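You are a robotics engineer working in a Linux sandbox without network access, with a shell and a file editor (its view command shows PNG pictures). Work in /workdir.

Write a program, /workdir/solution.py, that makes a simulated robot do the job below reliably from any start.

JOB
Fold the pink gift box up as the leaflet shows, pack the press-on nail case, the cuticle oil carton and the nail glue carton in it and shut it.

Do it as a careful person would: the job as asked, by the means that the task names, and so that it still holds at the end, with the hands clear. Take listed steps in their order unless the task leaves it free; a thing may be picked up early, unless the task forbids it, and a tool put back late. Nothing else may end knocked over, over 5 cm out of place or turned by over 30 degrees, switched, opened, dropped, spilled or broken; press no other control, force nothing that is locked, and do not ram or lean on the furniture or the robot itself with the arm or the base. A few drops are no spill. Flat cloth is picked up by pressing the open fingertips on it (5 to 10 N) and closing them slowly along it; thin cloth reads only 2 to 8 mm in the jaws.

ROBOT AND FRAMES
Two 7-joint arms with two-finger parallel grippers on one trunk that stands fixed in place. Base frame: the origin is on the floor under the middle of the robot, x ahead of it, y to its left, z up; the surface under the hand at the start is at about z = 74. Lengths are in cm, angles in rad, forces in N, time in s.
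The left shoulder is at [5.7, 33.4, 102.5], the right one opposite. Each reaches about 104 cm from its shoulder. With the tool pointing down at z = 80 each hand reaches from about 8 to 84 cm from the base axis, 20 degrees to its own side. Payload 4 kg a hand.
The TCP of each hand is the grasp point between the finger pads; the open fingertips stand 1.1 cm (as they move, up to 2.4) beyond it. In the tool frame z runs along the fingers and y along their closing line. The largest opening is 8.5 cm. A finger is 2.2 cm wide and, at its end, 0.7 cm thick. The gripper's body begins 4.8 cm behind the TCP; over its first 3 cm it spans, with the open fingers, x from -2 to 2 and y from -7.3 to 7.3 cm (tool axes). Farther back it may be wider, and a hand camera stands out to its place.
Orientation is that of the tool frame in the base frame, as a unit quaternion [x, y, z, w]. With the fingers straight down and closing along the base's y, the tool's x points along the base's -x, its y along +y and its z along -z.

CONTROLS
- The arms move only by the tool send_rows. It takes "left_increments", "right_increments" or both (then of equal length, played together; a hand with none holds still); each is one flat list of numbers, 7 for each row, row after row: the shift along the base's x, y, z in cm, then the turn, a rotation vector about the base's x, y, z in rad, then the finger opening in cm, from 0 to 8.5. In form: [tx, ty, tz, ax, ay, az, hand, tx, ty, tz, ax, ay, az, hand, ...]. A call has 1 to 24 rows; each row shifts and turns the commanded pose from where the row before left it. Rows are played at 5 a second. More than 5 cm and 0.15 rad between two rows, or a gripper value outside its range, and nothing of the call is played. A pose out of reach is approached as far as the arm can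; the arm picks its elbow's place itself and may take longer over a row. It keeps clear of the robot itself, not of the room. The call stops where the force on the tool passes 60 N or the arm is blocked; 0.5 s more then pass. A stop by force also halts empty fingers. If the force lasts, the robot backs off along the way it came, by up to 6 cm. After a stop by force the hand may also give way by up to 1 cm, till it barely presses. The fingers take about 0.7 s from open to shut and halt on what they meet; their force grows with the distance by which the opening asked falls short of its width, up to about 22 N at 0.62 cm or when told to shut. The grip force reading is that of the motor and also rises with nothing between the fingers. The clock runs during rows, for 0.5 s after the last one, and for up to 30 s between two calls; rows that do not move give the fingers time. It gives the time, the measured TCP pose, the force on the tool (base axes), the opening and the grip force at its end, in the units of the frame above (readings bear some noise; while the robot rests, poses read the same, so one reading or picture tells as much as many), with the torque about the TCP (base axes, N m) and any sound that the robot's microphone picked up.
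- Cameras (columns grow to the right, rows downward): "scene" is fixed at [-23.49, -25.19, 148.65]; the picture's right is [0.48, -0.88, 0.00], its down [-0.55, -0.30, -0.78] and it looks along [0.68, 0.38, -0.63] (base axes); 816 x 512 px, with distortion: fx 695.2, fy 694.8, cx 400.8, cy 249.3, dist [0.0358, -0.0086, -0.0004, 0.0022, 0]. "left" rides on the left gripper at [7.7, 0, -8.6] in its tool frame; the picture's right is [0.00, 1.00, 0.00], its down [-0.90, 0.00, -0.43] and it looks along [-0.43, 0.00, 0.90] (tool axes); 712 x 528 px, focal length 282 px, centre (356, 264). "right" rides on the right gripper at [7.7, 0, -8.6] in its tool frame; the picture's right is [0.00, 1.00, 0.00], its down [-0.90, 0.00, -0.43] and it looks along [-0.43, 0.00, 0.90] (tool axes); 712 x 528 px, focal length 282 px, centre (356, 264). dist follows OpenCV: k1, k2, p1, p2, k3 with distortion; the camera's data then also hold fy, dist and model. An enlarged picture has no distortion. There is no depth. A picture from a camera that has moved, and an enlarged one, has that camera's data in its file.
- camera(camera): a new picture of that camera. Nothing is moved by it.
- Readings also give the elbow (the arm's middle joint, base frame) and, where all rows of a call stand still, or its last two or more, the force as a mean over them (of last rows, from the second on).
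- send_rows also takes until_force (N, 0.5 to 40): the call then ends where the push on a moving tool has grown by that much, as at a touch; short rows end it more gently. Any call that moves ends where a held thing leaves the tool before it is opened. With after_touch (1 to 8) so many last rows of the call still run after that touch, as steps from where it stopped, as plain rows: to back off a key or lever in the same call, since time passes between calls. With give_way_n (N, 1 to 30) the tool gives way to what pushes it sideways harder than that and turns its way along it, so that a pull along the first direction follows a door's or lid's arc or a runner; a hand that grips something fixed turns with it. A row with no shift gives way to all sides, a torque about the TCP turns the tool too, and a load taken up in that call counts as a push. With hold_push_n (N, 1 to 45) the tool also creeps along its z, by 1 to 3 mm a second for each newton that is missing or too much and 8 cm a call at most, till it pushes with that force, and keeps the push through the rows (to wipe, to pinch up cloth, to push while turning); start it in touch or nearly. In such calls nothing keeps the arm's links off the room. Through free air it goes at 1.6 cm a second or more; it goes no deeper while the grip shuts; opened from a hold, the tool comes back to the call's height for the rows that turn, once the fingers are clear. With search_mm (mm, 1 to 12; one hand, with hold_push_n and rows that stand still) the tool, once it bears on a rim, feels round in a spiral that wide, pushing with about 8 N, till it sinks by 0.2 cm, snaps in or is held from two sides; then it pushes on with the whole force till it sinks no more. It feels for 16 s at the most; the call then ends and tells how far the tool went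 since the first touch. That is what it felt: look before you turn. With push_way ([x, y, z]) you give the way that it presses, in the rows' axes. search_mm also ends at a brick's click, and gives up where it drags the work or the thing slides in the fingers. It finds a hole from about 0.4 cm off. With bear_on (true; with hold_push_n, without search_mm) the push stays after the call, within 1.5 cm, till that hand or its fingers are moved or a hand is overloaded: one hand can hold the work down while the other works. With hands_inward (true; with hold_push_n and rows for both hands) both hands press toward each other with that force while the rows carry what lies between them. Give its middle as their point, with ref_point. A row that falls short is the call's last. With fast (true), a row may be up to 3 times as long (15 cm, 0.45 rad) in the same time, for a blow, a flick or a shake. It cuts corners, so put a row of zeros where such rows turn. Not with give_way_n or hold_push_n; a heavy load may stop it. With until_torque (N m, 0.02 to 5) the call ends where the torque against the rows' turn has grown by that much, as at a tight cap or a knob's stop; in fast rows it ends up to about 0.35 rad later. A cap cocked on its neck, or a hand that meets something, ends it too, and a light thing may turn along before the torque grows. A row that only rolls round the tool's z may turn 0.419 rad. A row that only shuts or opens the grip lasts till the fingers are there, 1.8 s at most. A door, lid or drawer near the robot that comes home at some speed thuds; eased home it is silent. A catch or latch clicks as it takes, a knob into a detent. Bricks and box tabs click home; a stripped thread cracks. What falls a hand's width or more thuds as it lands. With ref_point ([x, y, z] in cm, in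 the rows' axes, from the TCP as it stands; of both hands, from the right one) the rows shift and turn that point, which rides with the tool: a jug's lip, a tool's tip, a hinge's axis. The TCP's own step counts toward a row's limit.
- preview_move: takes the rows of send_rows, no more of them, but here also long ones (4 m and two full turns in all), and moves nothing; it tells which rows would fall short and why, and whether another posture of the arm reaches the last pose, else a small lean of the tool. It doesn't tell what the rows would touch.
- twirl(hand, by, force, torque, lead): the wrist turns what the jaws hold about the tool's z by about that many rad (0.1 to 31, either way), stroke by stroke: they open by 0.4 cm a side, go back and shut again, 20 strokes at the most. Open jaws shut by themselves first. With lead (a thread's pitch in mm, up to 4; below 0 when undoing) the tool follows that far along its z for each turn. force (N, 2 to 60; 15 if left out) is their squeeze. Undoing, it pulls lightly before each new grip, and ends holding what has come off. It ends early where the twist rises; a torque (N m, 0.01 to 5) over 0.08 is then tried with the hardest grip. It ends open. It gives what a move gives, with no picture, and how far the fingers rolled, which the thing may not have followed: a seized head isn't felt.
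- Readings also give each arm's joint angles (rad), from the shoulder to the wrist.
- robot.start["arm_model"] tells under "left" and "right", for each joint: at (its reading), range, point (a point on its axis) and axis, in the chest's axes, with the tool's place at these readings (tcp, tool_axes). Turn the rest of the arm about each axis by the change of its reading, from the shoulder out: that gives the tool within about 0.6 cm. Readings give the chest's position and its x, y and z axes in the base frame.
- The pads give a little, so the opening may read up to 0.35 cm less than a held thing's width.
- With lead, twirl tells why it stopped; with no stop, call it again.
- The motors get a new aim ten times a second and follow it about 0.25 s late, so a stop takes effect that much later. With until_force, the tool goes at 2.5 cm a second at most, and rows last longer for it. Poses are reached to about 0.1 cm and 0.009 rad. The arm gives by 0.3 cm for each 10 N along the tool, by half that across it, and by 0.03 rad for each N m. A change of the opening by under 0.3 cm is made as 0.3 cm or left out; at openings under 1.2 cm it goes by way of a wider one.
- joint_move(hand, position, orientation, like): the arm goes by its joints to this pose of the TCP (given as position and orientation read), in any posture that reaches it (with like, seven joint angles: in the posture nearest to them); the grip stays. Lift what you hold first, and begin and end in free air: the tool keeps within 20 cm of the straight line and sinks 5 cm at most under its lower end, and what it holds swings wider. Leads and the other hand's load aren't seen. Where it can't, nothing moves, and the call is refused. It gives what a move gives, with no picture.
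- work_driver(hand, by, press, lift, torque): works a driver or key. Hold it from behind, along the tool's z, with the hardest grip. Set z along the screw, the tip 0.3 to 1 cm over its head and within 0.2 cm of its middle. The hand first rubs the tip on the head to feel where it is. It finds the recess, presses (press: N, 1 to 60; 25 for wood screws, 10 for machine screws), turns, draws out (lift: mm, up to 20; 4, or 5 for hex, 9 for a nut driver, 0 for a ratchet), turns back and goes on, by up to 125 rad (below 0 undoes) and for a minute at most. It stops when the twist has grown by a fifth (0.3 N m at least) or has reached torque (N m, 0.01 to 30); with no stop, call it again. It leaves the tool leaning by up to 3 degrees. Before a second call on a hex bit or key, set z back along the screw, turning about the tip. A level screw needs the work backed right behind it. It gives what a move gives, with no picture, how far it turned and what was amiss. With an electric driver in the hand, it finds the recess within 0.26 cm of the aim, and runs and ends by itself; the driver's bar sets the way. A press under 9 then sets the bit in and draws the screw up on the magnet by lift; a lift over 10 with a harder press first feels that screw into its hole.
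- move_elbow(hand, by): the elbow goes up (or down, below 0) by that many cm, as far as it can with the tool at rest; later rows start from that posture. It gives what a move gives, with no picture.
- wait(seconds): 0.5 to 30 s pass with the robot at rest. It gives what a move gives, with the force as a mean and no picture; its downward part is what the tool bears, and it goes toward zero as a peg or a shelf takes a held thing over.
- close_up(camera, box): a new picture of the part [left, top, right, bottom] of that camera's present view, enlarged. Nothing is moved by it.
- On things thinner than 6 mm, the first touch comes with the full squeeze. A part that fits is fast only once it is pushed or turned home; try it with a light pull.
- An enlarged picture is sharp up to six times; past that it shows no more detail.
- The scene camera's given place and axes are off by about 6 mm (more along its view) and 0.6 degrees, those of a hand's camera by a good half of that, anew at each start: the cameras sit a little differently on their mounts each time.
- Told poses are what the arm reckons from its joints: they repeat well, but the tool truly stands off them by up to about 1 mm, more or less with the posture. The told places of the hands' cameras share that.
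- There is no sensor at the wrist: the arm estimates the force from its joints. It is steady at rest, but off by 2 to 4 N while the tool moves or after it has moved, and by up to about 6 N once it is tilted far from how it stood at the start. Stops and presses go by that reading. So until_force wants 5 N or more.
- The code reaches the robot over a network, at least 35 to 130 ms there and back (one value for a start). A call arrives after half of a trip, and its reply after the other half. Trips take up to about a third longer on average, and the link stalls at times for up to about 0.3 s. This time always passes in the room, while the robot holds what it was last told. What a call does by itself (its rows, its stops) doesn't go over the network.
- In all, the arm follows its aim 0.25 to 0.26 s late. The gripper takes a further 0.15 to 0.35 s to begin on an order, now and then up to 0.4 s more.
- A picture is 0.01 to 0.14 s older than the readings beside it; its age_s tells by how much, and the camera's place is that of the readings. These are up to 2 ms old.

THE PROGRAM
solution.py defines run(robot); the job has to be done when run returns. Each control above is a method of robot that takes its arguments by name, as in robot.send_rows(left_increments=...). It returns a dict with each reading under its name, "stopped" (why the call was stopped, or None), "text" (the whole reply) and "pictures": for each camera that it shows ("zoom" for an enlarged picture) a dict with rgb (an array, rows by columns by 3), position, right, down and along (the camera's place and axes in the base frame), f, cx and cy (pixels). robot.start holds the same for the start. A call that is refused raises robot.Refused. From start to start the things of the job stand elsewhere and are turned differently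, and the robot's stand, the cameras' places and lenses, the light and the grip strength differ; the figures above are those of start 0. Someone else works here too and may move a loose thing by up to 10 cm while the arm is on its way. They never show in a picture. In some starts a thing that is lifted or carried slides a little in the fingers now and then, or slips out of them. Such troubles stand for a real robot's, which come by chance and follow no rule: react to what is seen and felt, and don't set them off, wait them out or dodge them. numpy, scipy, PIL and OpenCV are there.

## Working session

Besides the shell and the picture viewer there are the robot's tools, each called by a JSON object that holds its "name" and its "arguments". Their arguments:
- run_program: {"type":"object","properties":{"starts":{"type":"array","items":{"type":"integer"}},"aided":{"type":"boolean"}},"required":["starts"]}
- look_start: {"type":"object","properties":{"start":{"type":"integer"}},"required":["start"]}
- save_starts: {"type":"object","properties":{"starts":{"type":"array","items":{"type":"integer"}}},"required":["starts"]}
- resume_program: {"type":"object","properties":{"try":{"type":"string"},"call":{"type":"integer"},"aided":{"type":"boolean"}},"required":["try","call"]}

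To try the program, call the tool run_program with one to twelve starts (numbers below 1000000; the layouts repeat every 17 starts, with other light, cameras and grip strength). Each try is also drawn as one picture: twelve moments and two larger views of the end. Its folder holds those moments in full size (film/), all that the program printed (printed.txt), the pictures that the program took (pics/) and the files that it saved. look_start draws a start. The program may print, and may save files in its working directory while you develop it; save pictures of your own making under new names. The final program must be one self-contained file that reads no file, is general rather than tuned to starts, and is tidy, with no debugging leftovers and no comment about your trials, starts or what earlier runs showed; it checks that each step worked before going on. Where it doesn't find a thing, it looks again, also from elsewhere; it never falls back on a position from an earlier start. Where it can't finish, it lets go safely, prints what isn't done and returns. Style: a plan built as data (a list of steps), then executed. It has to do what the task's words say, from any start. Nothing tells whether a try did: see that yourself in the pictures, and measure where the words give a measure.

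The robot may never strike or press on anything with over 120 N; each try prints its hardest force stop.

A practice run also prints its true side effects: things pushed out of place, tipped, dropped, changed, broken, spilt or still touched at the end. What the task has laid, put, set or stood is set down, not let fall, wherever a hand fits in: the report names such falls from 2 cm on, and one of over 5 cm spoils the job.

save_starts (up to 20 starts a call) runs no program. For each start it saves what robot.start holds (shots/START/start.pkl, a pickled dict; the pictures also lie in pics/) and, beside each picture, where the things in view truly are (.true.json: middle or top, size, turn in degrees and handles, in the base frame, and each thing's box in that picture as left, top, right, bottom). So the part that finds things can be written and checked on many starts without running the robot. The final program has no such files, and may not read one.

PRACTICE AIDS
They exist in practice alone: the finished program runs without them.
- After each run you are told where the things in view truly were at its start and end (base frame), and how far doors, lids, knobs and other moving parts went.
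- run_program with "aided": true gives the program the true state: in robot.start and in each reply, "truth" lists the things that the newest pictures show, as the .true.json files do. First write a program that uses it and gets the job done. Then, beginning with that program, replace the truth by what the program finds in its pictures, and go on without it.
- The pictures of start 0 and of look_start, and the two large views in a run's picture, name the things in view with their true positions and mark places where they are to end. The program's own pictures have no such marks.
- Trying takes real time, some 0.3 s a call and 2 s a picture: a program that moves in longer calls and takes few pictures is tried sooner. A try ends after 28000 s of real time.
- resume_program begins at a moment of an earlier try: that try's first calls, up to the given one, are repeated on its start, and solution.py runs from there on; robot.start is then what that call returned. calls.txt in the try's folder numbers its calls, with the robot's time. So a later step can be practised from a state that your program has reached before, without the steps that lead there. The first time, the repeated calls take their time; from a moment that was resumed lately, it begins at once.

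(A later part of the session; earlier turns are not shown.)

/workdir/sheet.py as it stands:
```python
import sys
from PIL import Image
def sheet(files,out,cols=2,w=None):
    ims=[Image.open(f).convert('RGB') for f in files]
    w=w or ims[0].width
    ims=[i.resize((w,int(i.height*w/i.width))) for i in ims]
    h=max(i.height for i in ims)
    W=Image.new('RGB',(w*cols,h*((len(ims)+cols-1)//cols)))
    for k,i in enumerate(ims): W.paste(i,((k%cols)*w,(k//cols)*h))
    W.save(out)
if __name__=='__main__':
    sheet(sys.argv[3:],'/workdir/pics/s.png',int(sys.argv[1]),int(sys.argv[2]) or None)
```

{"name": "run_program", "arguments": {"starts": [3], "aided": true}}

```text
start 3: the program ran to its end; ended at 49 s after 41 calls; force stops 0; side effects: none; picture: runs/004_start3/film.png
truly, at the start (base frame, cm): pink gift box middle [42.5, 17.4, 74.1], turned -95.0 degrees; press-on nail case middle [48.3, -4.4, 75.6], turned -107.0 degrees; pink gift box inside top [42.7, 17.4, 74.3], turned -95.0 degrees; cuticle oil carton middle [46.0, -12.1, 75.8], turned 163.0 degrees; nail glue carton middle [44.0, -18.6, 75.6], turned 163.0 degrees; pink gift box left back ear middle [51.7, 26.9, 74.1], turned to 0.0 degrees (shut 90.0, open 0.0); pink gift box left side middle [43.5, 27.7, 74.1], turned to 0.0 degrees (shut 90.0, open 0.0); pink gift box back wall middle [50.8, 16.6, 74.1], turned to -0.0 degrees (shut 90.0, open 0.0); pink gift box left lid wing middle [59.7, 25.1, 74.1], turned to 0.0 degrees (shut 90.0, open 0.0); order board middle [46.2, -11.3, 74.4], turned 163.0 degrees; pink gift box left front ear middle [35.0, 28.5, 74.1], turned to -0.0 degrees (shut 90.0, open 0.0); pink gift box lid middle [58.6, 15.9, 74.1], turned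 to -0.0 degrees (shut 90.0, open 0.0); pink gift box front wall middle [34.2, 18.2, 74.1], turned to -0.0 degrees (shut 90.0, open 0.0); pink gift box wall top middle [31.7, 18.4, 74.1], turned to -0.0 degrees (shut 90.0, open 0.0); pink gift box inner wall middle [29.3, 18.7, 74.1], turned to -0.0 degrees (shut 90.0, open 0.0); pink gift box right back ear middle [49.7, 6.4, 74.1], turned to 0.0 degrees (shut 90.0, open 0.0)
truly, at the end (base frame, cm): pink gift box middle [42.5, 17.4, 74.1], turned -95.0 degrees; press-on nail case middle [48.3, -4.4, 75.6], turned -107.0 degrees; pink gift box inside top [42.7, 17.4, 74.3], turned -95.0 degrees; cuticle oil carton middle [46.0, -12.1, 75.8], turned 163.0 degrees; nail glue carton middle [44.0, -18.6, 75.6], turned 163.0 degrees; order board middle [46.2, -11.3, 74.4], turned 163.0 degrees; pink gift box right side middle [41.5, 7.1, 74.1], turned to 0.0 degrees (shut 90.0, open 0.0); pink gift box right back ear middle [49.7, 6.4, 74.1], turned to 0.0 degrees (shut 90.0, open 0.0); pink gift box right front ear middle [33.0, 8.0, 74.1], turned to -0.0 degrees (shut 90.0, open 0.0); pink gift box right lid wing middle [57.9, 6.6, 74.1], turned to 0.0 degrees (shut 90.0, open 0.0); pink gift box front wall middle [34.2, 18.2, 74.1], turned to -0.0 degrees (shut 90.0, open 0.0); pink gift box wall top middle [31.7, 18.4, 74.1], turned to -0.0 degrees (shut 90.0, open 0.0); pink gift box inner wall middle [29.3, 18.7, 74.1], turned to -0.0 degrees (shut 90.0, open 0.0); pink gift box lid middle [58.6, 15.9, 74.1], turned to -0.0 degrees (shut 90.0, open 0.0); pink gift box left side middle [43.5, 27.7, 74.1], turned to 0.0 degrees (shut 90.0, open 0.0); pink gift box lid flap middle [65.9, 15.2, 74.1], turned to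 0.0 degrees (shut 90.0, open 0.0)
truly, parts that move: pink gift box left back ear turns from 90 (shut) to 0 (open) degrees: 0 at the start, 0 to 0 on the way, 0 at the end; pink gift box left side turns from 90 (shut) to 0 (open) degrees: 0 at the start, 0 to 0 on the way, 0 at the end; pink gift box back wall turns from 90 (shut) to 0 (open) degrees: -0 at the start, -0 to -0 on the way, -0 at the end; pink gift box left lid wing turns from 90 (shut) to 0 (open) degrees: 0 at the start, 0 to 0 on the way, 0 at the end; pink gift box left front ear turns from 90 (shut) to 0 (open) degrees: -0 at the start, -0 to -0 on the way, -0 at the end; pink gift box lid turns from 90 (shut) to 0 (open) degrees: -0 at the start, -0 to -0 on the way, -0 at the end; pink gift box front wall turns from 90 (shut) to 0 (open) degrees: -0 at the start, -0 to -0 on the way, -0 at the end; pink gift box wall top turns from 90 (shut) to 0 (open) degrees: -0 at the start, -0 to -0 on the way, -0 at the end
rist_force: [-0.2, -1.8, 0.9]
right_moment: [0.4, 0.34, -0.04]
right_grip_width: 8.53
right_grip_force: 0.1
right_joint angles: [0.017, 0.579, -0.747, 1.841, 0.489, 0.916, 2.152]
right_elbow: [28.7, -33.31, 137.9]
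left joints allow a turn about the tool's z of: [0.0, -6.109]
right joints allow a turn about the tool's z of: [6.283, -1.571]
chest position: [0.01, -0.0, 102.49]
chest axes: [[1.0, 0.0, 0.0], [0.0, 1.0, 0.0], [0.0, 0.0, 1.0]]
8.5 [41.97, -12.09, 88.09] [0.0, 1.0, 0.0, 0.0] 8.53 [0.016, 0.578, -0.747, 1.84, 0.487, 0.916, 2.154]
4 [41.97, -12.1, 88.09] [0.0, 1.0, 0.0, 0.0] 4.0 [0.016, 0.578, -0.747, 1.84, 0.487, 0.916, 2.154]
0 [41.97, -12.09, 88.09] [0.0, 1.0, 0.0, 0.0] 0.0 [0.016, 0.578, -0.747, 1.84, 0.487, 0.916, 2.154]
8.5 [42.0, -12.01, 88.08] [0.707, -0.707, 0.0, 0.0] 8.48 [-0.223, 1.274, -1.758, 1.829, 1.234, 1.669, 3.06]
4 [42.0, -12.01, 88.08] [0.707, -0.707, 0.0, 0.0] 4.0 [-0.223, 1.274, -1.758, 1.829, 1.234, 1.669, 3.06]
0 [42.0, -12.01, 88.08] [0.707, -0.707, 0.0, 0.0] 0.0 [-0.223, 1.274, -1.758, 1.829, 1.234, 1.669, 3.06]
t: 35.3
left_position: [42.41, 2.49, 93.69]
left_orientation: [0.571, 0.644, -0.361, 0.359]
left_wrist_force: [-2.0, 0.9, -0.7]
left_moment: [-0.24, -0.03, 0.22]
left_grip_width: 8.53
left_grip_force: 0.0
left_joint angles: [-0.517, 1.915, -2.147, 2.149, 1.588, 1.164, 3.067]
left_elbow: [39.79, 54.01, 88.8]
right_position: [60.0, -24.99, 76.38]
right_orientation: [-0.002, 1.0, 0.001, -0.002]
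right_wrist_force: [-0.2, -1.3, 2.0]
right_moment: [0.22, 0.23, 0.09]
right_grip_width: 0.0
right_grip_force: 21.6
right_joint angles: [-0.433, 1.403, -1.44, 1.447, 1.384, 1.463, 2.154]
right_elbow: [43.11, -51.41, 110.12]
right joints allow a turn about the tool's z of: [6.283, -0.873]
chest position: [0.01, -0.0, 102.49]
chest axes: [[1.0, 0.0, 0.0], [0.0, 1.0, 0.0], [0.0, 0.0, 1.0]]
stopped in row 17 (right hand): the force on the tool changed by as much as was asked; the commanded pose now lies on the row's line, as far along as the tool got
[60.02, -24.99, 76.38] [0.1, -1.1, 1.9]
[60.01, -24.98, 76.38] [-0.3, -1.3, 4.2]
[60.01, -24.98, 76.38] [-0.9, -1.6, 5.9]
[60.01, -24.98, 76.38] [-1.4, -1.6, 7.8]
[60.01, -24.98, 76.38] [-2.0, -1.8, 9.3]
[60.01, -24.98, 76.38] [-2.6, -2.0, 11.2]
[60.01, -24.98, 76.38] [-2.5, -2.1, 11.2]
[60.01, -24.98, 76.38] [-1.8, -1.9, 9.4]
[60.01, -24.98, 76.38] [-0.9, -1.4, 5.9]
[60.02, -24.98, 76.38] [-0.3, -1.2, 4.2]
[60.05, -24.99, 76.49] [0.6, -1.0, 1.6]
[60.02, -24.99, 76.64] [0.5, -0.8, 1.4]
```

```bash
cd /workdir; cat runs/004_start3/calls.txt | head -50 | tr '\n' ';'; python3 sheet.py 3 600 runs/004_start3/pics/*zoom.png; ls runs/004_start3/pics; cat runs/004_start3/pics/*zoom.json
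```

```text
1 4.3 s send_rows;2 5.0 s send_rows;3 5.8 s send_rows;4 7.3 s wait;5 7.4 s close_up;6 8.8 s send_rows;7 9.5 s send_rows;8 11.1 s wait;9 11.2 s close_up;10 12.5 s send_rows;11 13.3 s send_rows;12 14.8 s wait;13 14.9 s close_up;14 18.2 s send_rows;15 18.9 s send_rows;16 20.5 s wait;17 20.6 s close_up;18 21.9 s send_rows;19 22.7 s send_rows;20 24.3 s wait;21 24.3 s close_up;22 25.8 s send_rows;23 26.5 s send_rows;24 28.1 s wait;25 28.1 s close_up;26 28.2 s camera;27 28.3 s camera;28 31.3 s send_rows;29 35.3 s send_rows;30 36.5 s send_rows;31 37.6 s send_rows;32 38.8 s send_rows;33 39.9 s send_rows;34 41.1 s send_rows;35 42.3 s send_rows;36 43.5 s send_rows;37 44.6 s send_rows;38 45.8 s send_rows;39 46.9 s send_rows;40 48.1 s send_rows;41 49.2 s send_rows;000_left.json
000_left.png
000_right.json
000_right.png
000_scene.json
000_scene.png
006_zoom.json
006_zoom.png
011_zoom.json
011_zoom.png
015_zoom.json
015_zoom.png
020_zoom.json
020_zoom.png
025_zoom.json
025_zoom.png
029_zoom.json
029_zoom.png
030_left.json
030_left.png
031_right.json
031_right.png
{"position": [41.2, 13.68, 91.14], "right": [0.9948, 0.0867, -0.0544], "down": [0.0592, -0.0532, 0.9969], "along": [0.0835, -0.9948, -0.058], "f": 743.9, "cx": 356.0, "cy": 316.7, "age_s": 0.029}{"position": [41.2, 13.69, 91.14], "right": [0.9948, 0.0868, -0.0544], "down": [0.0592, -0.0533, 0.9969], "along": [0.0835, -0.9948, -0.0581], "f": 743.9, "cx": 356.0, "cy": 316.7, "age_s": 0.022}{"position": [41.2, 13.69, 91.14], "right": [0.9948, 0.0868, -0.0544], "down": [0.0592, -0.0533, 0.9969], "along": [0.0836, -0.9948, -0.0581], "f": 743.9, "cx": 356.0, "cy": 316.7, "age_s": 0.028}{"position": [41.2, 13.69, 91.14], "right": [0.9948, 0.0868, -0.0544], "down": [0.0592, -0.0533, 0.9969], "along": [0.0835, -0.9948, -0.0581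], "f": 743.9, "cx": 356.0, "cy": 316.7, "age_s": 0.039}{"position": [41.2, 13.69, 91.14], "right": [0.9948, 0.0867, -0.0544], "down": [0.0592, -0.0533, 0.9969], "along": [0.0835, -0.9948, -0.0581], "f": 743.9, "cx": 356.0, "cy": 316.7, "age_s": 0.032}{"position": [41.2, 13.69, 91.14], "right": [0.9948, 0.0868, -0.0544], "down": [0.0592, -0.0532, 0.9969], "along": [0.0835, -0.9948, -0.058], "f": 743.9, "cx": 356.0, "cy": 316.7, "age_s": 0.032}
```

View /workdir/pics/s.png

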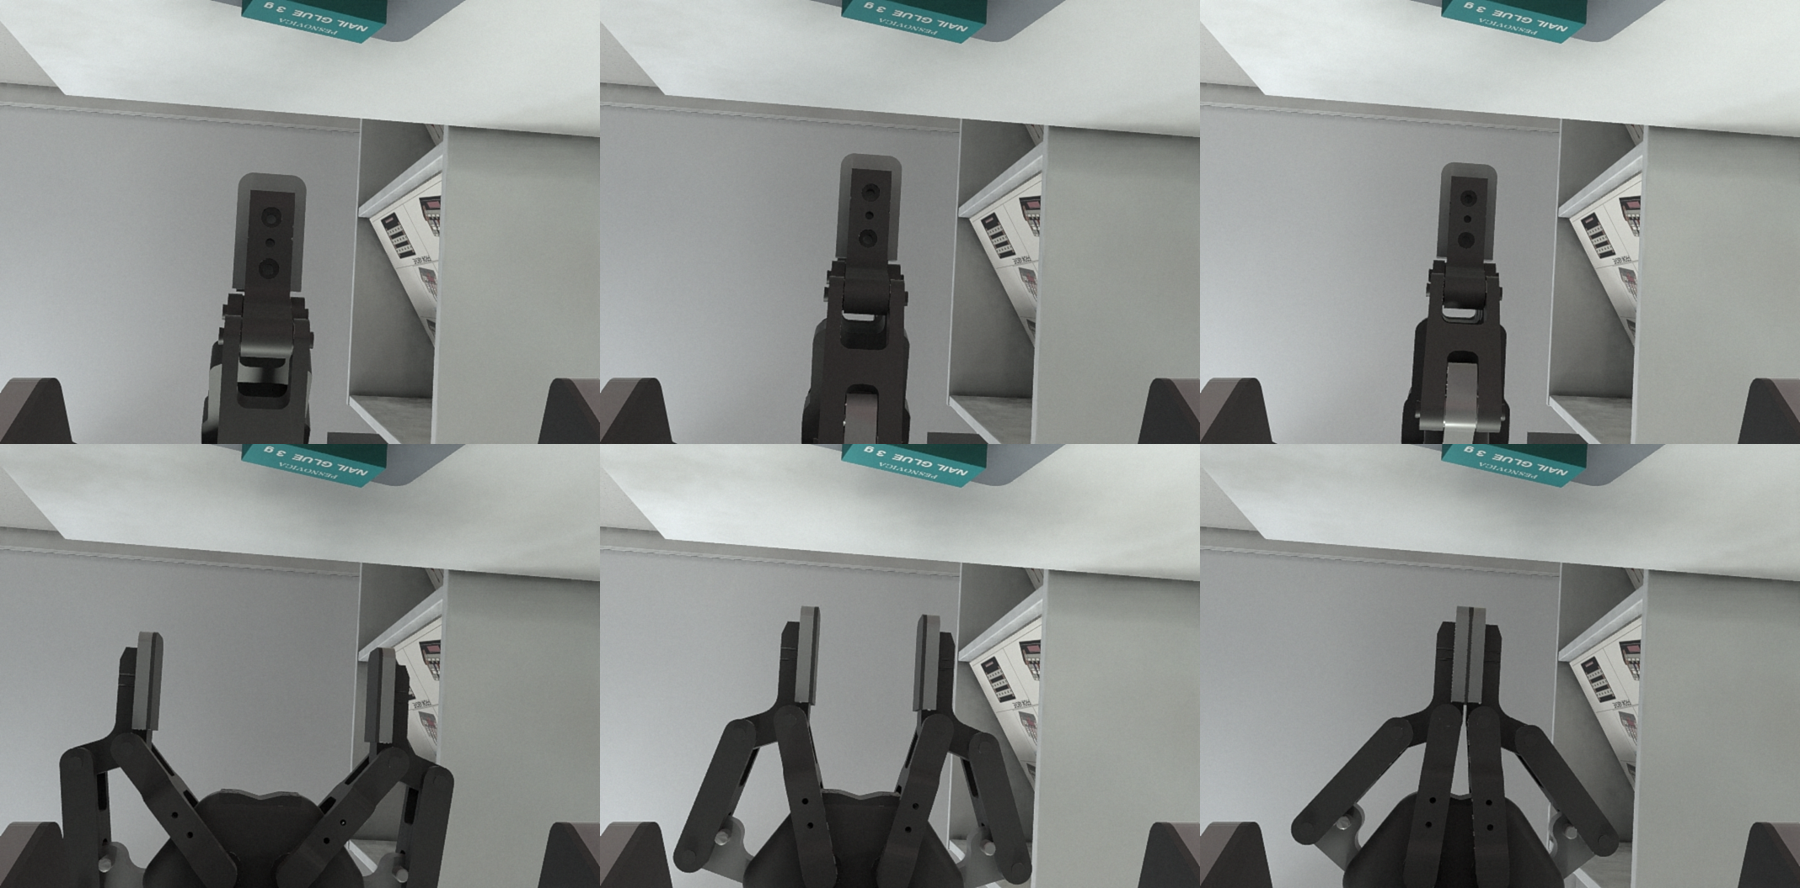

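```bash
cd /workdir; cat > dev.py <<'EOF'
import numpy as np, math, pickle, time
from scipy.spatial.transform import Rotation as Rot
np.set_printoptions(precision=2, suppress=True, linewidth=160)
def unit(v):
    v=np.array(v,float); return v/np.linalg.norm(v)
def frame(z,y):
    z=unit(z); y=np.array(y,float); y=unit(y-z*(y@z)); return np.column_stack([np.cross(y,z),y,z])
def rz(deg): return Rot.from_euler('z',deg,degrees=True).as_matrix()
def sd(a): return math.sin(math.radians(a))
def cd(a): return math.cos(math.radians(a))
DOWN=frame([0,0,-1],[0,1,0])
def reach(w):
    "tip beyond TCP at opening w"
    return 2.38-5.72+math.sqrt(5.72**2-(w/2-0.6)**2)+0.03
def ori(cam,lean=0,toward=0):
    "camera azimuth (box frame, deg); body leans by lean deg toward azimuth"
    R=rz(cam-180)@DOWN
    return Rot.from_rotvec(math.radians(lean)*np.array([-sd(toward),cd(toward),0])).as_matrix()@R
SHORT={'left side':'Ls','right side':'Rs','left front ear':'Lfe','right front ear':'Rfe','left back ear':'Lbe','right back ear':'Rbe','front wall':'fw','wall top':'wt','inner wall':'iw','back wall':'bw','lid':'lid','lid flap':'flap','left lid wing':'Lw','right lid wing':'Rw'}
class Rig:
    def __init__(s,robot):
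        s.r=robot; s.last=robot.start; s.cmd={}; s.grip={}; s.n=0; s.T={}
        for h in ('left','right'):
            s.cmd[h]=s.meas(h); s.grip[h]=min(8.5,max(0,robot.start[h+'_grip_width']))
            if s.grip[h]<0.05: s.grip[h]=0
        s.note(robot.start); s.setbox()
    def note(s,r):
        s.fresh={t['name']:t for t in r.get('truth',[])}; s.T.update(s.fresh)
    def setbox(s):
        if 'pink gift box' not in s.fresh: s.pic('scene')
        b=s.T['pink gift box']; s.c=np.array(b['centre']); s.c[2]=74; s.B=rz(b['yaw']); s.yaw=b['yaw']
    def pic(s,cam):
        r=s.r.camera(camera=cam); s.note(r); s.n+=1; return r
    def zoom(s,p,half=12,cam='scene'):
        P=s.r.start['pictures'].get('scene') or s.pic('scene')['pictures']['scene']
        d=s.c+s.B@np.array(p,float)-P['position']; z=d@P['along']
        u=P['cx']+P['f']*(d@P['right'])/z; v=P['cy']+P['f']*(d@P['down'])/z; w=P['f']*half/z
        r=s.r.close_up(camera='scene',box=[max(0,u-w*1.3),max(0,v-w),min(816,u+w*1.3),min(512,v+w)]); s.n+=1; s.note(r)
    def meas(s,h):
        return np.array(s.last[h+'_position'],float), Rot.from_quat(s.last[h+'_orientation']).as_matrix()
    def W(s,tip,R,g=0,off=(0,0,0)):
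        "tip (box frame) -> tcp pose"
        Rw=s.B@R
        return (s.c+s.B@np.array(tip,float)-Rw@(np.array([0,0,reach(g)])+off),Rw,g)
    def tip(s,h,cmd=False,off=(0,0,0)):
        p,R=s.cmd[h] if cmd else s.meas(h)
        return s.B.T@(p+R@(np.array([0,0,reach(s.grip[h])])+off)-s.c)
    def F(s,h): return s.B.T@np.array(s.last[h+'_wrist_force'])
    def send(s,rows,**kw):
        n=len(next(iter(rows.values())))
        for k in range(0,n,24):
            s.last=s.r.send_rows(**{h+'_increments':[float(x) for r in v[k:k+24] for x in r] for h,v in rows.items()},**kw); s.n+=1
            s.note(s.last)
            if s.last['stopped']:
                if 'until_force' not in kw: print('STOP',s.last['stopped'])
                for h in rows: s.cmd[h]=s.meas(h)
                break
        return s.last
    def path(s,left=None,right=None,step=3.0,turn=0.14,still=0,**kw):
        T={h:v for h,v in (('left',left),('right',right)) if v is not None}
        rows={h:[] for h in T}
        for i in range(max(len(v) for v in T.values())):
            n=1
            for h,v in T.items():
                p,R,g=v[min(i,len(v)-1)]; p0,R0=s.cmd[h]
                n=max(n,math.ceil(np.linalg.norm(p-p0)/step-1e-6),math.ceil(Rot.from_matrix(R@R0.T).magnitude()/turn))
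            for h,v in T.items():
                p,R,g=v[min(i,len(v)-1)]; p0,R0=s.cmd[h]
                rows[h]+=[list((np.array(p)-p0)/n)+list(Rot.from_matrix(R@R0.T).as_rotvec()/n)+[g]]*n
                s.cmd[h]=(np.array(p,float),R); s.grip[h]=g
        for h in T: rows[h]+=[[0]*6+[s.grip[h]]]*still
        return s.send(rows,**kw)
    def go(s,left=None,right=None,**kw):
        return s.path(left and [left],right and [right],**kw)
    def shift(s,h,d,g=None,**kw):
        p,R=s.cmd[h]
        return s.go(**{h:(p+s.B@np.array(d,float),R,s.grip[h] if g is None else g)},**kw)
    def touch(s,h,d,f=5,step=0.25):
        s.shift(h,d,step=step,until_force=f); return s.last['stopped']
    def ang(s):
        return ' '.join(f"{v}={s.fresh['pink gift box '+k]['now']:.0f}" for k,v in SHORT.items() if 'pink gift box '+k in s.fresh and abs(s.fresh['pink gift box '+k]['now'])>=0.5)
    def boxd(s):
        b=s.fresh.get('pink gift box')
        if not b: return ''
        d=s.B.T@(np.array(b['centre'])-s.c)
        return f"box {d[0]:.1f},{d[1]:.1f},{d[2]:.1f},{b['yaw']-s.yaw:.0f} t{b['tilt']}"
    def log(s,tag,*hs):
        f=lambda v,k=2:','.join(f'{x:.{k}f}' for x in v)
        snd=[l for l in s.last['text'].split('\n') if 'sound' in l or 'heard' in l or 'click' in l or 'short' in l]
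        print(f'#{s.n}',tag,*[f"{h[0]}[{f(s.tip(h))}] F[{f(s.F(h),1)}]" for h in hs],'|',s.ang(),'|',s.boxd(),*snd)
EOF
cat > solution.py <<'EOF'
from sys import path; path.insert(0,'/workdir')
from dev import *
def run(robot):
    g=Rig(robot)
    H=ori(-90,25,180); Wk=ori(-90)
    g.go(left=g.W([-4,0,10],H),right=g.W([14.5,0,10],Wk))
    g.go(left=g.W([-4,0,1.5],H),right=g.W([14.5,0,1],Wk))
    g.touch('left',[0,0,-2]); g.shift('left',[0,0,-0.7]); g.log('held','left')
    g.touch('right',[0,0,-2]); g.log('table','right')
    z0=g.tip('right')[2]
    g.go(right=g.W([14.0,0,z0+0.05],Wk),still=2); g.log('hover','right')
    g.pic('scene')
    g.touch('right',[-2,0,0],step=0.1); g.log('edge','right','left')
    x0=g.tip('right')[0]
    g.shift('right',[-0.1,0,0]); g.log('edge','right','left')
    L=4.35
    for a in (3,6,10,15,20,25,30,35,40,50,60):
        g.go(right=g.W([x0-0.15-L*(1-cd(a)),0,z0+0.05+L*sd(a)*(1 if a<30 else 0.8)],Wk),step=0.2,still=1); g.log(f'a{a}','right')
    g.zoom([8,0,2])
    g.shift('right',[3,0,0]); g.log('released','right')
    for x in (10,9.5,9,8.5,8,7.5,7):
        g.go(right=g.W([x,0,3.3],Wk),step=0.5,still=1); g.log(f'x{x}','right')
        g.go(right=g.W([13,0,3.3],Wk),step=1,still=1); g.log(f'   rel','right')
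    for i in range(3):
        g.last=robot.wait(seconds=10); g.note(g.last); g.log('wait')
    g.zoom([8,0,2])
EOF
```

```text
(no output)
```

{"name": "run_program", "arguments": {"starts": [11], "aided": true}}

```text
start 11: the program ran to its end; ended at 90 s after 40 calls; force stops 0; side effects: nail box is still touched; picture: runs/005_start11/film.png
truly, at the start (base frame, cm): pink gift box middle [37.3, 3.8, 74.1], turned -98.0 degrees; press-on nail case middle [46.6, -30.1, 75.6], turned 156.0 degrees; pink gift box inside top [37.5, 3.8, 74.3], turned -98.0 degrees; cuticle oil carton middle [39.3, -26.8, 75.8], turned 66.0 degrees; nail glue carton middle [33.1, -24.0, 75.6], turned 66.0 degrees; pink gift box left lid wing middle [54.8, 10.7, 74.1], turned to 0.0 degrees (shut 90.0, open 0.0); pink gift box lid middle [53.3, 1.6, 74.1], turned to -0.0 degrees (shut 90.0, open 0.0); pink gift box left back ear middle [46.9, 12.9, 74.1], turned to 0.0 degrees (shut 90.0, open 0.0); pink gift box back wall middle [45.5, 2.7, 74.1], turned to -0.0 degrees (shut 90.0, open 0.0); pink gift box lid flap middle [60.5, 0.5, 74.1], turned to 0.0 degrees (shut 90.0, open 0.0); pink gift box right lid wing middle [52.2, -7.7, 74.1], turned to 0.0 degrees (shut 90.0, open 0.0); pink gift box left side middle [38.7, 14.0, 74.1], turned to 0.0 degrees (shut 90.0, open 0.0); pink gift box right back ear middle [44.0, -7.5, 74.1], turned to 0.0 degrees (shut 90.0, open 0.0); pink gift box right side middle [35.8, -6.4, 74.1], turned to 0.0 degrees (shut 90.0, open 0.0); pink gift box left front ear middle [30.3, 15.2, 74.1], turned to -0.0 degrees (shut 90.0, open 0.0); pink gift box front wall middle [29.0, 5.0, 74.1], turned to -0.0 degrees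 (shut 90.0, open 0.0)
truly, at the end (base frame, cm): pink gift box middle [37.3, 3.8, 74.1], turned -98.0 degrees; press-on nail case middle [46.6, -30.1, 75.6], turned 156.0 degrees; pink gift box inside top [37.5, 3.8, 74.3], turned -98.0 degrees; cuticle oil carton middle [39.3, -26.8, 75.8], turned 66.0 degrees; nail glue carton middle [33.1, -24.0, 75.6], turned 66.0 degrees; pink gift box left side middle [38.7, 14.0, 74.2], turned to 0.0 degrees (shut 90.0, open 0.0); pink gift box right side middle [35.8, -6.4, 74.1], turned to 0.0 degrees (shut 90.0, open 0.0); pink gift box back wall middle [45.5, 2.7, 74.1], turned to 0.0 degrees (shut 90.0, open 0.0); pink gift box left back ear middle [46.9, 12.9, 74.2], turned to 0.0 degrees (shut 90.0, open 0.0); pink gift box front wall middle [29.0, 5.0, 74.1], turned to 0.0 degrees (shut 90.0, open 0.0); pink gift box right back ear middle [44.0, -7.5, 74.2], turned to 0.1 degrees (shut 90.0, open 0.0); pink gift box right front ear middle [27.4, -5.2, 74.2], turned to 0.0 degrees (shut 90.0, open 0.0); pink gift box left front ear middle [30.3, 15.2, 74.2], turned to -0.0 degrees (shut 90.0, open 0.0); pink gift box wall top middle [26.6, 5.3, 74.2], turned to -0.0 degrees (shut 90.0, open 0.0); pink gift box inner wall middle [24.1, 5.7, 74.2], turned to -0.0 degrees (shut 90.0, open 0.0); pink gift box lid middle [53.3, 1.6, 74.1], turned to -0.0 degrees (shut 90.0, open 0.0)
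truly, parts that move: pink gift box left lid wing turns from 90 (shut) to 0 (open) degrees: 0 at the start, 0 to 0 on the way, 0 at the end; pink gift box lid turns from 90 (shut) to 0 (open) degrees: -0 at the start, -0 to -0 on the way, -0 at the end; pink gift box left back ear turns from 90 (shut) to 0 (open) degrees: 0 at the start, 0 to 0 on the way, 0 at the end; pink gift box back wall turns from 90 (shut) to 0 (open) degrees: -0 at the start, -0 to -0 on the way, 0 at the end; pink gift box lid flap turns from 90 (shut) to 0 (open) degrees: 0 at the start, 0 to 0 on the way, 0 at the end; pink gift box right lid wing turns from 90 (shut) to 0 (open) degrees: 0 at the start, 0 to 0 on the way, -0 at the end; pink gift box left side turns from 90 (shut) to 0 (open) degrees: 0 at the start, 0 to 0 on the way, 0 at the end; pink gift box right back ear turns from 90 (shut) to 0 (open) degrees: 0 at the start, 0 to 0.1 on the way, 0.1 at the end
#4 held l[-3.97,0.02,0.33] F[-1.6,-1.6,15.0] |  | box 0.0,0.0,0.1,0 t0
#5 table r[14.59,-0.01,0.03] F[2.3,0.2,1.4] |  | box 0.0,0.0,0.1,0 t0
#6 hover r[13.99,0.03,0.01] F[2.7,-1.3,0.9] |  | box 0.0,0.0,0.1,0 t0
#8 edge r[12.86,0.03,0.24] F[1.2,-0.2,6.1] l[-4.01,-0.00,0.46] F[0.1,1.6,0.5] |  | box 0.0,0.0,0.1,0 t0
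#9 edge r[12.86,0.03,0.22] F[2.4,-0.5,7.2] l[-4.01,-0.00,0.46] F[0.1,1.5,0.4] |  | box 0.0,0.0,0.1,0 t0
#10 a3 r[12.82,0.02,0.24] F[3.4,-0.1,6.1] |  | box 0.0,0.0,0.1,0 t0
#11 a6 r[12.68,-0.07,0.30] F[1.6,-0.2,2.6] |  | box 0.0,0.0,0.2,0 t0
#12 a10 r[12.65,-0.06,0.62] F[0.6,-0.9,2.0] |  | box 0.0,0.0,0.2,0 t0
#13 a15 r[12.58,-0.04,0.99] F[1.1,-1.7,1.8] |  | box 0.0,0.0,0.2,0 t0
#14 a20 r[12.47,-0.02,1.38] F[0.7,0.1,0.9] |  | box 0.0,0.0,0.2,0 t0
#15 a25 r[12.34,-0.06,1.73] F[1.3,0.2,0.1] |  | box 0.0,0.0,0.2,0 t0
#16 a30 r[12.18,-0.08,1.65] F[1.4,-0.7,1.4] |  | box 0.0,0.0,0.2,0 t0
#17 a35 r[11.94,-0.06,1.91] F[2.0,-0.7,0.1] |  | box 0.0,0.0,0.2,0 t0
#18 a40 r[11.74,-0.04,2.15] F[1.4,-1.1,-0.3] |  | box 0.0,0.0,0.2,0 t0
#19 a50 r[11.18,-0.02,2.59] F[2.1,-2.9,-0.3] |  | box 0.0,0.0,0.2,0 t0
#20 a60 r[10.57,-0.03,2.96] F[0.8,-2.3,-0.4] |  | box 0.0,0.0,0.2,0 t0
#22 released r[13.58,-0.09,2.93] F[1.8,-2.4,0.0] |  | box 0.0,0.0,0.1,0 t0
#23 x10 r[10.03,-0.07,3.12] F[2.4,-1.0,-1.4] |  | box 0.0,0.0,0.1,0 t0
#24    rel r[13.00,-0.11,3.17] F[1.7,0.0,0.0] |  | box 0.0,0.0,0.1,0 t0
#25 x9.5 r[9.50,-0.11,3.20] F[1.0,-0.6,1.6] |  | box 0.0,0.0,0.1,0 t0
#26    rel r[12.99,-0.10,3.20] F[-1.5,0.4,1.9] |  | box 0.0,0.0,0.1,0 t0
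#27 x9 r[8.95,-0.05,3.16] F[1.8,1.0,2.3] |  | box 0.0,0.0,0.1,0 t0
#28    rel r[12.97,-0.11,3.20] F[1.6,-0.5,-0.4] |  | box 0.0,0.0,0.1,0 t0
#29 x8.5 r[8.43,-0.10,3.13] F[3.0,-0.4,-0.6] |  | box 0.0,0.0,0.1,0 t0
#30    rel r[12.92,-0.09,3.16] F[0.8,-1.3,-0.7] |  | box 0.0,0.0,0.1,0 t0
#31 x8 r[7.92,-0.13,3.10] F[1.7,0.0,-0.1] |  | box 0.0,0.0,0.1,0 t0
#32    rel r[12.86,-0.08,3.15] F[1.1,-0.9,0.6] |  | box 0.0,0.0,0.1,0 t0
#33 x7.5 r[7.35,-0.18,3.13] F[1.6,-1.5,-0.9] |  | box 0.0,0.0,0.1,0 t0
#34    rel r[12.82,-0.08,3.17] F[-0.7,-0.4,-0.3] |  | box 0.0,0.0,0.1,0 t0
#35 x7 r[6.76,-0.07,3.12] F[3.4,-0.7,0.0] |  | box 0.0,0.0,0.1,0 t0
#36    rel r[12.77,-0.16,3.16] F[2.9,-0.7,0.9] |  | box 0.0,0.0,0.1,0 t0
#36 wait |  | box 0.0,0.0,0.1,0 t0
#36 wait |  | box 0.0,0.0,0.1,0 t0
#36 wait |  | box 0.0,0.0,0.1,0 t0
```

```bash
cd /workdir; cat $(ls -d runs/* | tail -1)/printed.txt | head -24
```

```text
#4 held l[-3.97,0.02,0.33] F[-1.6,-1.6,15.0] |  | box 0.0,0.0,0.1,0 t0
#5 table r[14.59,-0.01,0.03] F[2.3,0.2,1.4] |  | box 0.0,0.0,0.1,0 t0
#6 hover r[13.99,0.03,0.01] F[2.7,-1.3,0.9] |  | box 0.0,0.0,0.1,0 t0
#8 edge r[12.86,0.03,0.24] F[1.2,-0.2,6.1] l[-4.01,-0.00,0.46] F[0.1,1.6,0.5] |  | box 0.0,0.0,0.1,0 t0
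#9 edge r[12.86,0.03,0.22] F[2.4,-0.5,7.2] l[-4.01,-0.00,0.46] F[0.1,1.5,0.4] |  | box 0.0,0.0,0.1,0 t0
#10 a3 r[12.82,0.02,0.24] F[3.4,-0.1,6.1] |  | box 0.0,0.0,0.1,0 t0
#11 a6 r[12.68,-0.07,0.30] F[1.6,-0.2,2.6] |  | box 0.0,0.0,0.2,0 t0
#12 a10 r[12.65,-0.06,0.62] F[0.6,-0.9,2.0] |  | box 0.0,0.0,0.2,0 t0
#13 a15 r[12.58,-0.04,0.99] F[1.1,-1.7,1.8] |  | box 0.0,0.0,0.2,0 t0
#14 a20 r[12.47,-0.02,1.38] F[0.7,0.1,0.9] |  | box 0.0,0.0,0.2,0 t0
#15 a25 r[12.34,-0.06,1.73] F[1.3,0.2,0.1] |  | box 0.0,0.0,0.2,0 t0
#16 a30 r[12.18,-0.08,1.65] F[1.4,-0.7,1.4] |  | box 0.0,0.0,0.2,0 t0
#17 a35 r[11.94,-0.06,1.91] F[2.0,-0.7,0.1] |  | box 0.0,0.0,0.2,0 t0
#18 a40 r[11.74,-0.04,2.15] F[1.4,-1.1,-0.3] |  | box 0.0,0.0,0.2,0 t0
#19 a50 r[11.18,-0.02,2.59] F[2.1,-2.9,-0.3] |  | box 0.0,0.0,0.2,0 t0
#20 a60 r[10.57,-0.03,2.96] F[0.8,-2.3,-0.4] |  | box 0.0,0.0,0.2,0 t0
#22 released r[13.58,-0.09,2.93] F[1.8,-2.4,0.0] |  | box 0.0,0.0,0.1,0 t0
#23 x10 r[10.03,-0.07,3.12] F[2.4,-1.0,-1.4] |  | box 0.0,0.0,0.1,0 t0
#24    rel r[13.00,-0.11,3.17] F[1.7,0.0,0.0] |  | box 0.0,0.0,0.1,0 t0
#25 x9.5 r[9.50,-0.11,3.20] F[1.0,-0.6,1.6] |  | box 0.0,0.0,0.1,0 t0
#26    rel r[12.99,-0.10,3.20] F[-1.5,0.4,1.9] |  | box 0.0,0.0,0.1,0 t0
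#27 x9 r[8.95,-0.05,3.16] F[1.8,1.0,2.3] |  | box 0.0,0.0,0.1,0 t0
#28    rel r[12.97,-0.11,3.20] F[1.6,-0.5,-0.4] |  | box 0.0,0.0,0.1,0 t0
#29 x8.5 r[8.43,-0.10,3.13] F[3.0,-0.4,-0.6] |  | box 0.0,0.0,0.1,0 t0
```

```bash
cd /workdir; cat > solution.py <<'EOF'
from sys import path; path.insert(0,'/workdir')
from dev import *
def run(robot):
    g=Rig(robot)
    g.c=np.array([48,38,74.]); g.B=rz(-90)
    g.go(left=g.W([0,-8,10],ori(-90)))
    for i in range(8):
        g.go(left=g.W([-5*(i%2),-8,5],ori(-90)),step=1,still=1); 
        print('drift',g.tip('left')-g.tip('left',True))
    for i in range(4):
        g.go(left=g.W([-5*(i%2),-8,5],ori(-90)),step=1,still=0); 
        print('drift0',g.tip('left')-g.tip('left',True))
    for w,tow,angs in ((0,180,(0,10,20,30,45)),(0,-90,(10,20,30)),(0,90,(10,20,)),(4,180,(0,10,20,30,45)),(8.5,180,(0,))):
        for a in angs:
            R=ori(-90,a,tow)
            off=np.array([0,w/2,0])
            g.go(left=g.W([0,-8,2.0],R,w,off),still=1)
            g.touch('left',[0,0,-2.5]); g.shift('left',[0,0,-0.15],still=2)
            p,Rm=g.meas('left'); n=Rm.T@[0,0,-1]
            print(w,tow,a,'n',n,'support',round(p[2]-74,3),'box model',round(abs(n[0])*1.1+abs(n[1])*(w/2+0.65)+n[2]*reach(w),3),g.F('left'))
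            g.shift('left',[0,0,2])
EOF
```

```text
(no output)
```

{"name": "run_program", "arguments": {"starts": [11]}}

```text
start 11: the program crashed; ended at 0 s after 1 calls; force stops 0; side effects: none; picture: runs/006_start11/film.png
truly, at the start (base frame, cm): pink gift box middle [37.3, 3.8, 74.1], turned -98.0 degrees; press-on nail case middle [46.6, -30.1, 75.6], turned 156.0 degrees; pink gift box inside top [37.5, 3.8, 74.3], turned -98.0 degrees; cuticle oil carton middle [39.3, -26.8, 75.8], turned 66.0 degrees; nail glue carton middle [33.1, -24.0, 75.6], turned 66.0 degrees; pink gift box left lid wing middle [54.8, 10.7, 74.1], turned to 0.0 degrees (shut 90.0, open 0.0); pink gift box lid middle [53.3, 1.6, 74.1], turned to -0.0 degrees (shut 90.0, open 0.0); pink gift box left back ear middle [46.9, 12.9, 74.1], turned to 0.0 degrees (shut 90.0, open 0.0); pink gift box back wall middle [45.5, 2.7, 74.1], turned to -0.0 degrees (shut 90.0, open 0.0); pink gift box lid flap middle [60.5, 0.5, 74.1], turned to 0.0 degrees (shut 90.0, open 0.0); pink gift box right lid wing middle [52.2, -7.7, 74.1], turned to 0.0 degrees (shut 90.0, open 0.0); pink gift box left side middle [38.7, 14.0, 74.1], turned to 0.0 degrees (shut 90.0, open 0.0); pink gift box right back ear middle [44.0, -7.5, 74.1], turned to 0.0 degrees (shut 90.0, open 0.0); pink gift box right side middle [35.8, -6.4, 74.1], turned to 0.0 degrees (shut 90.0, open 0.0); pink gift box left front ear middle [30.3, 15.2, 74.1], turned to -0.0 degrees (shut 90.0, open 0.0); pink gift box front wall middle [29.0, 5.0, 74.1], turned to -0.0 degrees (shut 90.0, open 0.0)
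truly, at the end (base frame, cm): pink gift box middle [37.3, 3.8, 74.1], turned -98.0 degrees; press-on nail case middle [46.6, -30.1, 75.6], turned 156.0 degrees; pink gift box inside top [37.5, 3.8, 74.3], turned -98.0 degrees; cuticle oil carton middle [39.3, -26.8, 75.8], turned 66.0 degrees; nail glue carton middle [33.1, -24.0, 75.6], turned 66.0 degrees; pink gift box left lid wing middle [54.8, 10.7, 74.1], turned to 0.0 degrees (shut 90.0, open 0.0); pink gift box lid middle [53.3, 1.6, 74.1], turned to -0.0 degrees (shut 90.0, open 0.0); pink gift box left back ear middle [46.9, 12.9, 74.1], turned to 0.0 degrees (shut 90.0, open 0.0); pink gift box back wall middle [45.5, 2.7, 74.1], turned to -0.0 degrees (shut 90.0, open 0.0); pink gift box lid flap middle [60.5, 0.5, 74.1], turned to 0.0 degrees (shut 90.0, open 0.0); pink gift box right lid wing middle [52.2, -7.7, 74.1], turned to 0.0 degrees (shut 90.0, open 0.0); pink gift box left side middle [38.7, 14.0, 74.1], turned to 0.0 degrees (shut 90.0, open 0.0); pink gift box right back ear middle [44.0, -7.5, 74.1], turned to 0.0 degrees (shut 90.0, open 0.0); pink gift box right side middle [35.8, -6.4, 74.1], turned to 0.0 degrees (shut 90.0, open 0.0); pink gift box left front ear middle [30.3, 15.2, 74.1], turned to -0.0 degrees (shut 90.0, open 0.0); pink gift box front wall middle [29.0, 5.0, 74.1], turned to -0.0 degrees (shut 90.0, open 0.0)
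truly, parts that move: pink gift box left lid wing turns from 90 (shut) to 0 (open) degrees: 0 at the start, 0 to 0 on the way, 0 at the end; pink gift box lid turns from 90 (shut) to 0 (open) degrees: -0 at the start, -0 to -0 on the way, -0 at the end; pink gift box left back ear turns from 90 (shut) to 0 (open) degrees: 0 at the start, 0 to 0 on the way, 0 at the end; pink gift box back wall turns from 90 (shut) to 0 (open) degrees: -0 at the start, -0 to -0 on the way, -0 at the end; pink gift box lid flap turns from 90 (shut) to 0 (open) degrees: 0 at the start, 0 to 0 on the way, 0 at the end; pink gift box right lid wing turns from 90 (shut) to 0 (open) degrees: 0 at the start, 0 to 0 on the way, 0 at the end; pink gift box left side turns from 90 (shut) to 0 (open) degrees: 0 at the start, 0 to 0 on the way, 0 at the end; pink gift box right back ear turns from 90 (shut) to 0 (open) degrees: 0 at the start, 0 to 0 on the way, 0 at the end
Traceback (most recent call last):
  File "solution.py", line 4, in run
    g=Rig(robot)
  File "/workdir/dev.py", line 26, in __init__
    s.note(robot.start); s.setbox()
                         ~~~~~~~~^^
  File "/workdir/dev.py", line 31, in setbox
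    b=s.T['pink gift box']; s.c=np.array(b['centre']); s.c[2]=74; s.B=rz(b['yaw']); s.yaw=b['yaw']
      ~~~^^^^^^^^^^^^^^^^^
KeyError: 'pink gift box'
```

{"name": "run_program", "arguments": {"starts": [11], "aided": true}}

```text
start 11: the program ran to its end; ended at 119 s after 77 calls; force stops 0; side effects: pressed on wallx+ with the arm or base; picture: runs/007_start11/film.png
truly, at the start (base frame, cm): pink gift box middle [37.3, 3.8, 74.1], turned -98.0 degrees; press-on nail case middle [46.6, -30.1, 75.6], turned 156.0 degrees; pink gift box inside top [37.5, 3.8, 74.3], turned -98.0 degrees; cuticle oil carton middle [39.3, -26.8, 75.8], turned 66.0 degrees; nail glue carton middle [33.1, -24.0, 75.6], turned 66.0 degrees; pink gift box left lid wing middle [54.8, 10.7, 74.1], turned to 0.0 degrees (shut 90.0, open 0.0); pink gift box lid middle [53.3, 1.6, 74.1], turned to -0.0 degrees (shut 90.0, open 0.0); pink gift box left back ear middle [46.9, 12.9, 74.1], turned to 0.0 degrees (shut 90.0, open 0.0); pink gift box back wall middle [45.5, 2.7, 74.1], turned to -0.0 degrees (shut 90.0, open 0.0); pink gift box lid flap middle [60.5, 0.5, 74.1], turned to 0.0 degrees (shut 90.0, open 0.0); pink gift box right lid wing middle [52.2, -7.7, 74.1], turned to 0.0 degrees (shut 90.0, open 0.0); pink gift box left side middle [38.7, 14.0, 74.1], turned to 0.0 degrees (shut 90.0, open 0.0); pink gift box right back ear middle [44.0, -7.5, 74.1], turned to 0.0 degrees (shut 90.0, open 0.0); pink gift box right side middle [35.8, -6.4, 74.1], turned to 0.0 degrees (shut 90.0, open 0.0); pink gift box left front ear middle [30.3, 15.2, 74.1], turned to -0.0 degrees (shut 90.0, open 0.0); pink gift box front wall middle [29.0, 5.0, 74.1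], turned to -0.0 degrees (shut 90.0, open 0.0)
truly, at the end (base frame, cm): pink gift box middle [37.3, 3.8, 74.1], turned -98.0 degrees; press-on nail case middle [46.6, -30.1, 75.6], turned 156.0 degrees; pink gift box inside top [37.5, 3.8, 74.3], turned -98.0 degrees; cuticle oil carton middle [39.3, -26.8, 75.8], turned 66.0 degrees; nail glue carton middle [33.1, -24.0, 75.6], turned 66.0 degrees; pink gift box left side middle [38.7, 14.0, 74.1], turned to 0.0 degrees (shut 90.0, open 0.0); pink gift box left front ear middle [30.3, 15.2, 74.1], turned to -0.0 degrees (shut 90.0, open 0.0); pink gift box left back ear middle [46.9, 12.9, 74.1], turned to 0.0 degrees (shut 90.0, open 0.0); gift box leaflet middle [63.7, 37.9, 87.3], turned -74.0 degrees; pink gift box left lid wing middle [54.8, 10.7, 74.1], turned to 0.0 degrees (shut 90.0, open 0.0); pink gift box front wall middle [29.0, 5.0, 74.1], turned to -0.0 degrees (shut 90.0, open 0.0); pink gift box wall top middle [26.6, 5.3, 74.1], turned to -0.0 degrees (shut 90.0, open 0.0); pink gift box back wall middle [45.5, 2.7, 74.1], turned to -0.0 degrees (shut 90.0, open 0.0); pink gift box inner wall middle [24.1, 5.7, 74.1], turned to -0.0 degrees (shut 90.0, open 0.0); pink gift box lid middle [53.3, 1.6, 74.1], turned to -0.0 degrees (shut 90.0, open 0.0); order board middle [40.0, -27.1, 74.4], turned 66.0 degrees
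truly, parts that move: pink gift box left lid wing turns from 90 (shut) to 0 (open) degrees: 0 at the start, 0 to 0 on the way, 0 at the end; pink gift box lid turns from 90 (shut) to 0 (open) degrees: -0 at the start, -0 to -0 on the way, -0 at the end; pink gift box left back ear turns from 90 (shut) to 0 (open) degrees: 0 at the start, 0 to 0 on the way, 0 at the end; pink gift box back wall turns from 90 (shut) to 0 (open) degrees: -0 at the start, -0 to -0 on the way, -0 at the end; pink gift box lid flap turns from 90 (shut) to 0 (open) degrees: 0 at the start, 0 to 0 on the way, 0 at the end; pink gift box right lid wing turns from 90 (shut) to 0 (open) degrees: 0 at the start, 0 to 0 on the way, 0 at the end; pink gift box left side turns from 90 (shut) to 0 (open) degrees: 0 at the start, 0 to 0 on the way, 0 at the end; pink gift box right back ear turns from 90 (shut) to 0 (open) degrees: 0 at the start, 0 to 0 on the way, 0 at the end
drift [ 0.06 -0.11 -0.05]
drift [ 0.03 -0.12 -0.03]
drift [ 0.   -0.11 -0.02]
drift [ 0.08 -0.14 -0.03]
drift [ 0.03 -0.09  0.01]
drift [-0.01 -0.09 -0.06]
drift [ 0.02 -0.1  -0.02]
drift [-0.01 -0.06 -0.1 ]
drift0 [ 0.04 -0.14 -0.06]
drift0 [-0.03 -0.05 -0.05]
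drift0 [ 0.02 -0.14 -0.02]
drift0 [ 0.04 -0.05 -0.07]
0 180 0 n [ 0. -0.  1.] support 2.36 box model 2.381 [ 1.5 -1.6  2.1]
0 180 10 n [-0.    0.18  0.98] support 2.38 box model 2.458 [0.6 0.1 5.4]
0 180 20 n [0.01 0.31 0.95] support 4.23 box model 2.476 [0.6 0.6 0.1]
STOP stopped in row 2 (left hand): the arm was blocked (upper arm on something outside); the commanded pose is now the measured one
0 180 30 n [0.04 0.29 0.96] support 4.43 box model 2.504 [ 2.6 -0.5  0.3]
STOP stopped in row 1 (left hand): the arm was blocked (upper arm on something outside); the commanded pose is now the measured one
STOP stopped in row 2 (left hand): the arm was blocked (upper arm on something outside); the commanded pose is now the measured one
0 180 45 n [0.05 0.29 0.96] support 4.68 box model 2.519 [ 0.2 -1.1  0.1]
0 -90 10 n [ 0.17 -0.    0.99] support 2.49 box model 2.533 [ 1.  -2.8  8.5]
0 -90 20 n [ 0.36 -0.02  0.93] support 3.92 box model 2.628 [ 2.  -0.8  1.7]
0 -90 30 n [ 0.37 -0.02  0.93] support 5.39 box model 2.631 [ 0.8 -0.6  1. ]
0 90 10 n [-0.17  0.    0.99] support 2.53 box model 2.531 [ 1.8 -0.4  2.2]
0 90 20 n [-0.34  0.    0.94] support 2.59 box model 2.612 [ 0.2 -1.8  4.1]
4 180 0 n [-0.01 -0.    1.  ] support 2.23 box model 2.243 [ 0.9 -1.2  0.8]
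STOP stopped in row 3 (left hand): the arm was blocked (upper arm on something outside); the commanded pose is now the measured one
4 180 10 n [0.   0.14 0.99] support 2.52 box model 2.576 [ 0.3 -0.6  5.2]
STOP stopped in row 2 (left hand): the arm was blocked (upper arm on something outside); the commanded pose is now the measured one
4 180 20 n [0.   0.17 0.99] support 2.62 box model 2.661 [ 2.1 -1.3  1.3]
STOP stopped in row 2 (left hand): the arm was blocked (upper arm on something outside); the commanded pose is now the measured one
4 180 30 n [0.01 0.19 0.98] support 2.66 box model 2.717 [3.3 2.4 3. ]
STOP stopped in row 2 (left hand): the arm was blocked (upper arm on something outside); the commanded pose is now the measured one
4 180 45 n [0.01 0.22 0.97] support 2.72 box model 2.779 [1.5 0.1 2.9]
8.5 180 0 n [0. 0. 1.] support 1.06 box model 1.094 [1.5 0.5 3.5]
```

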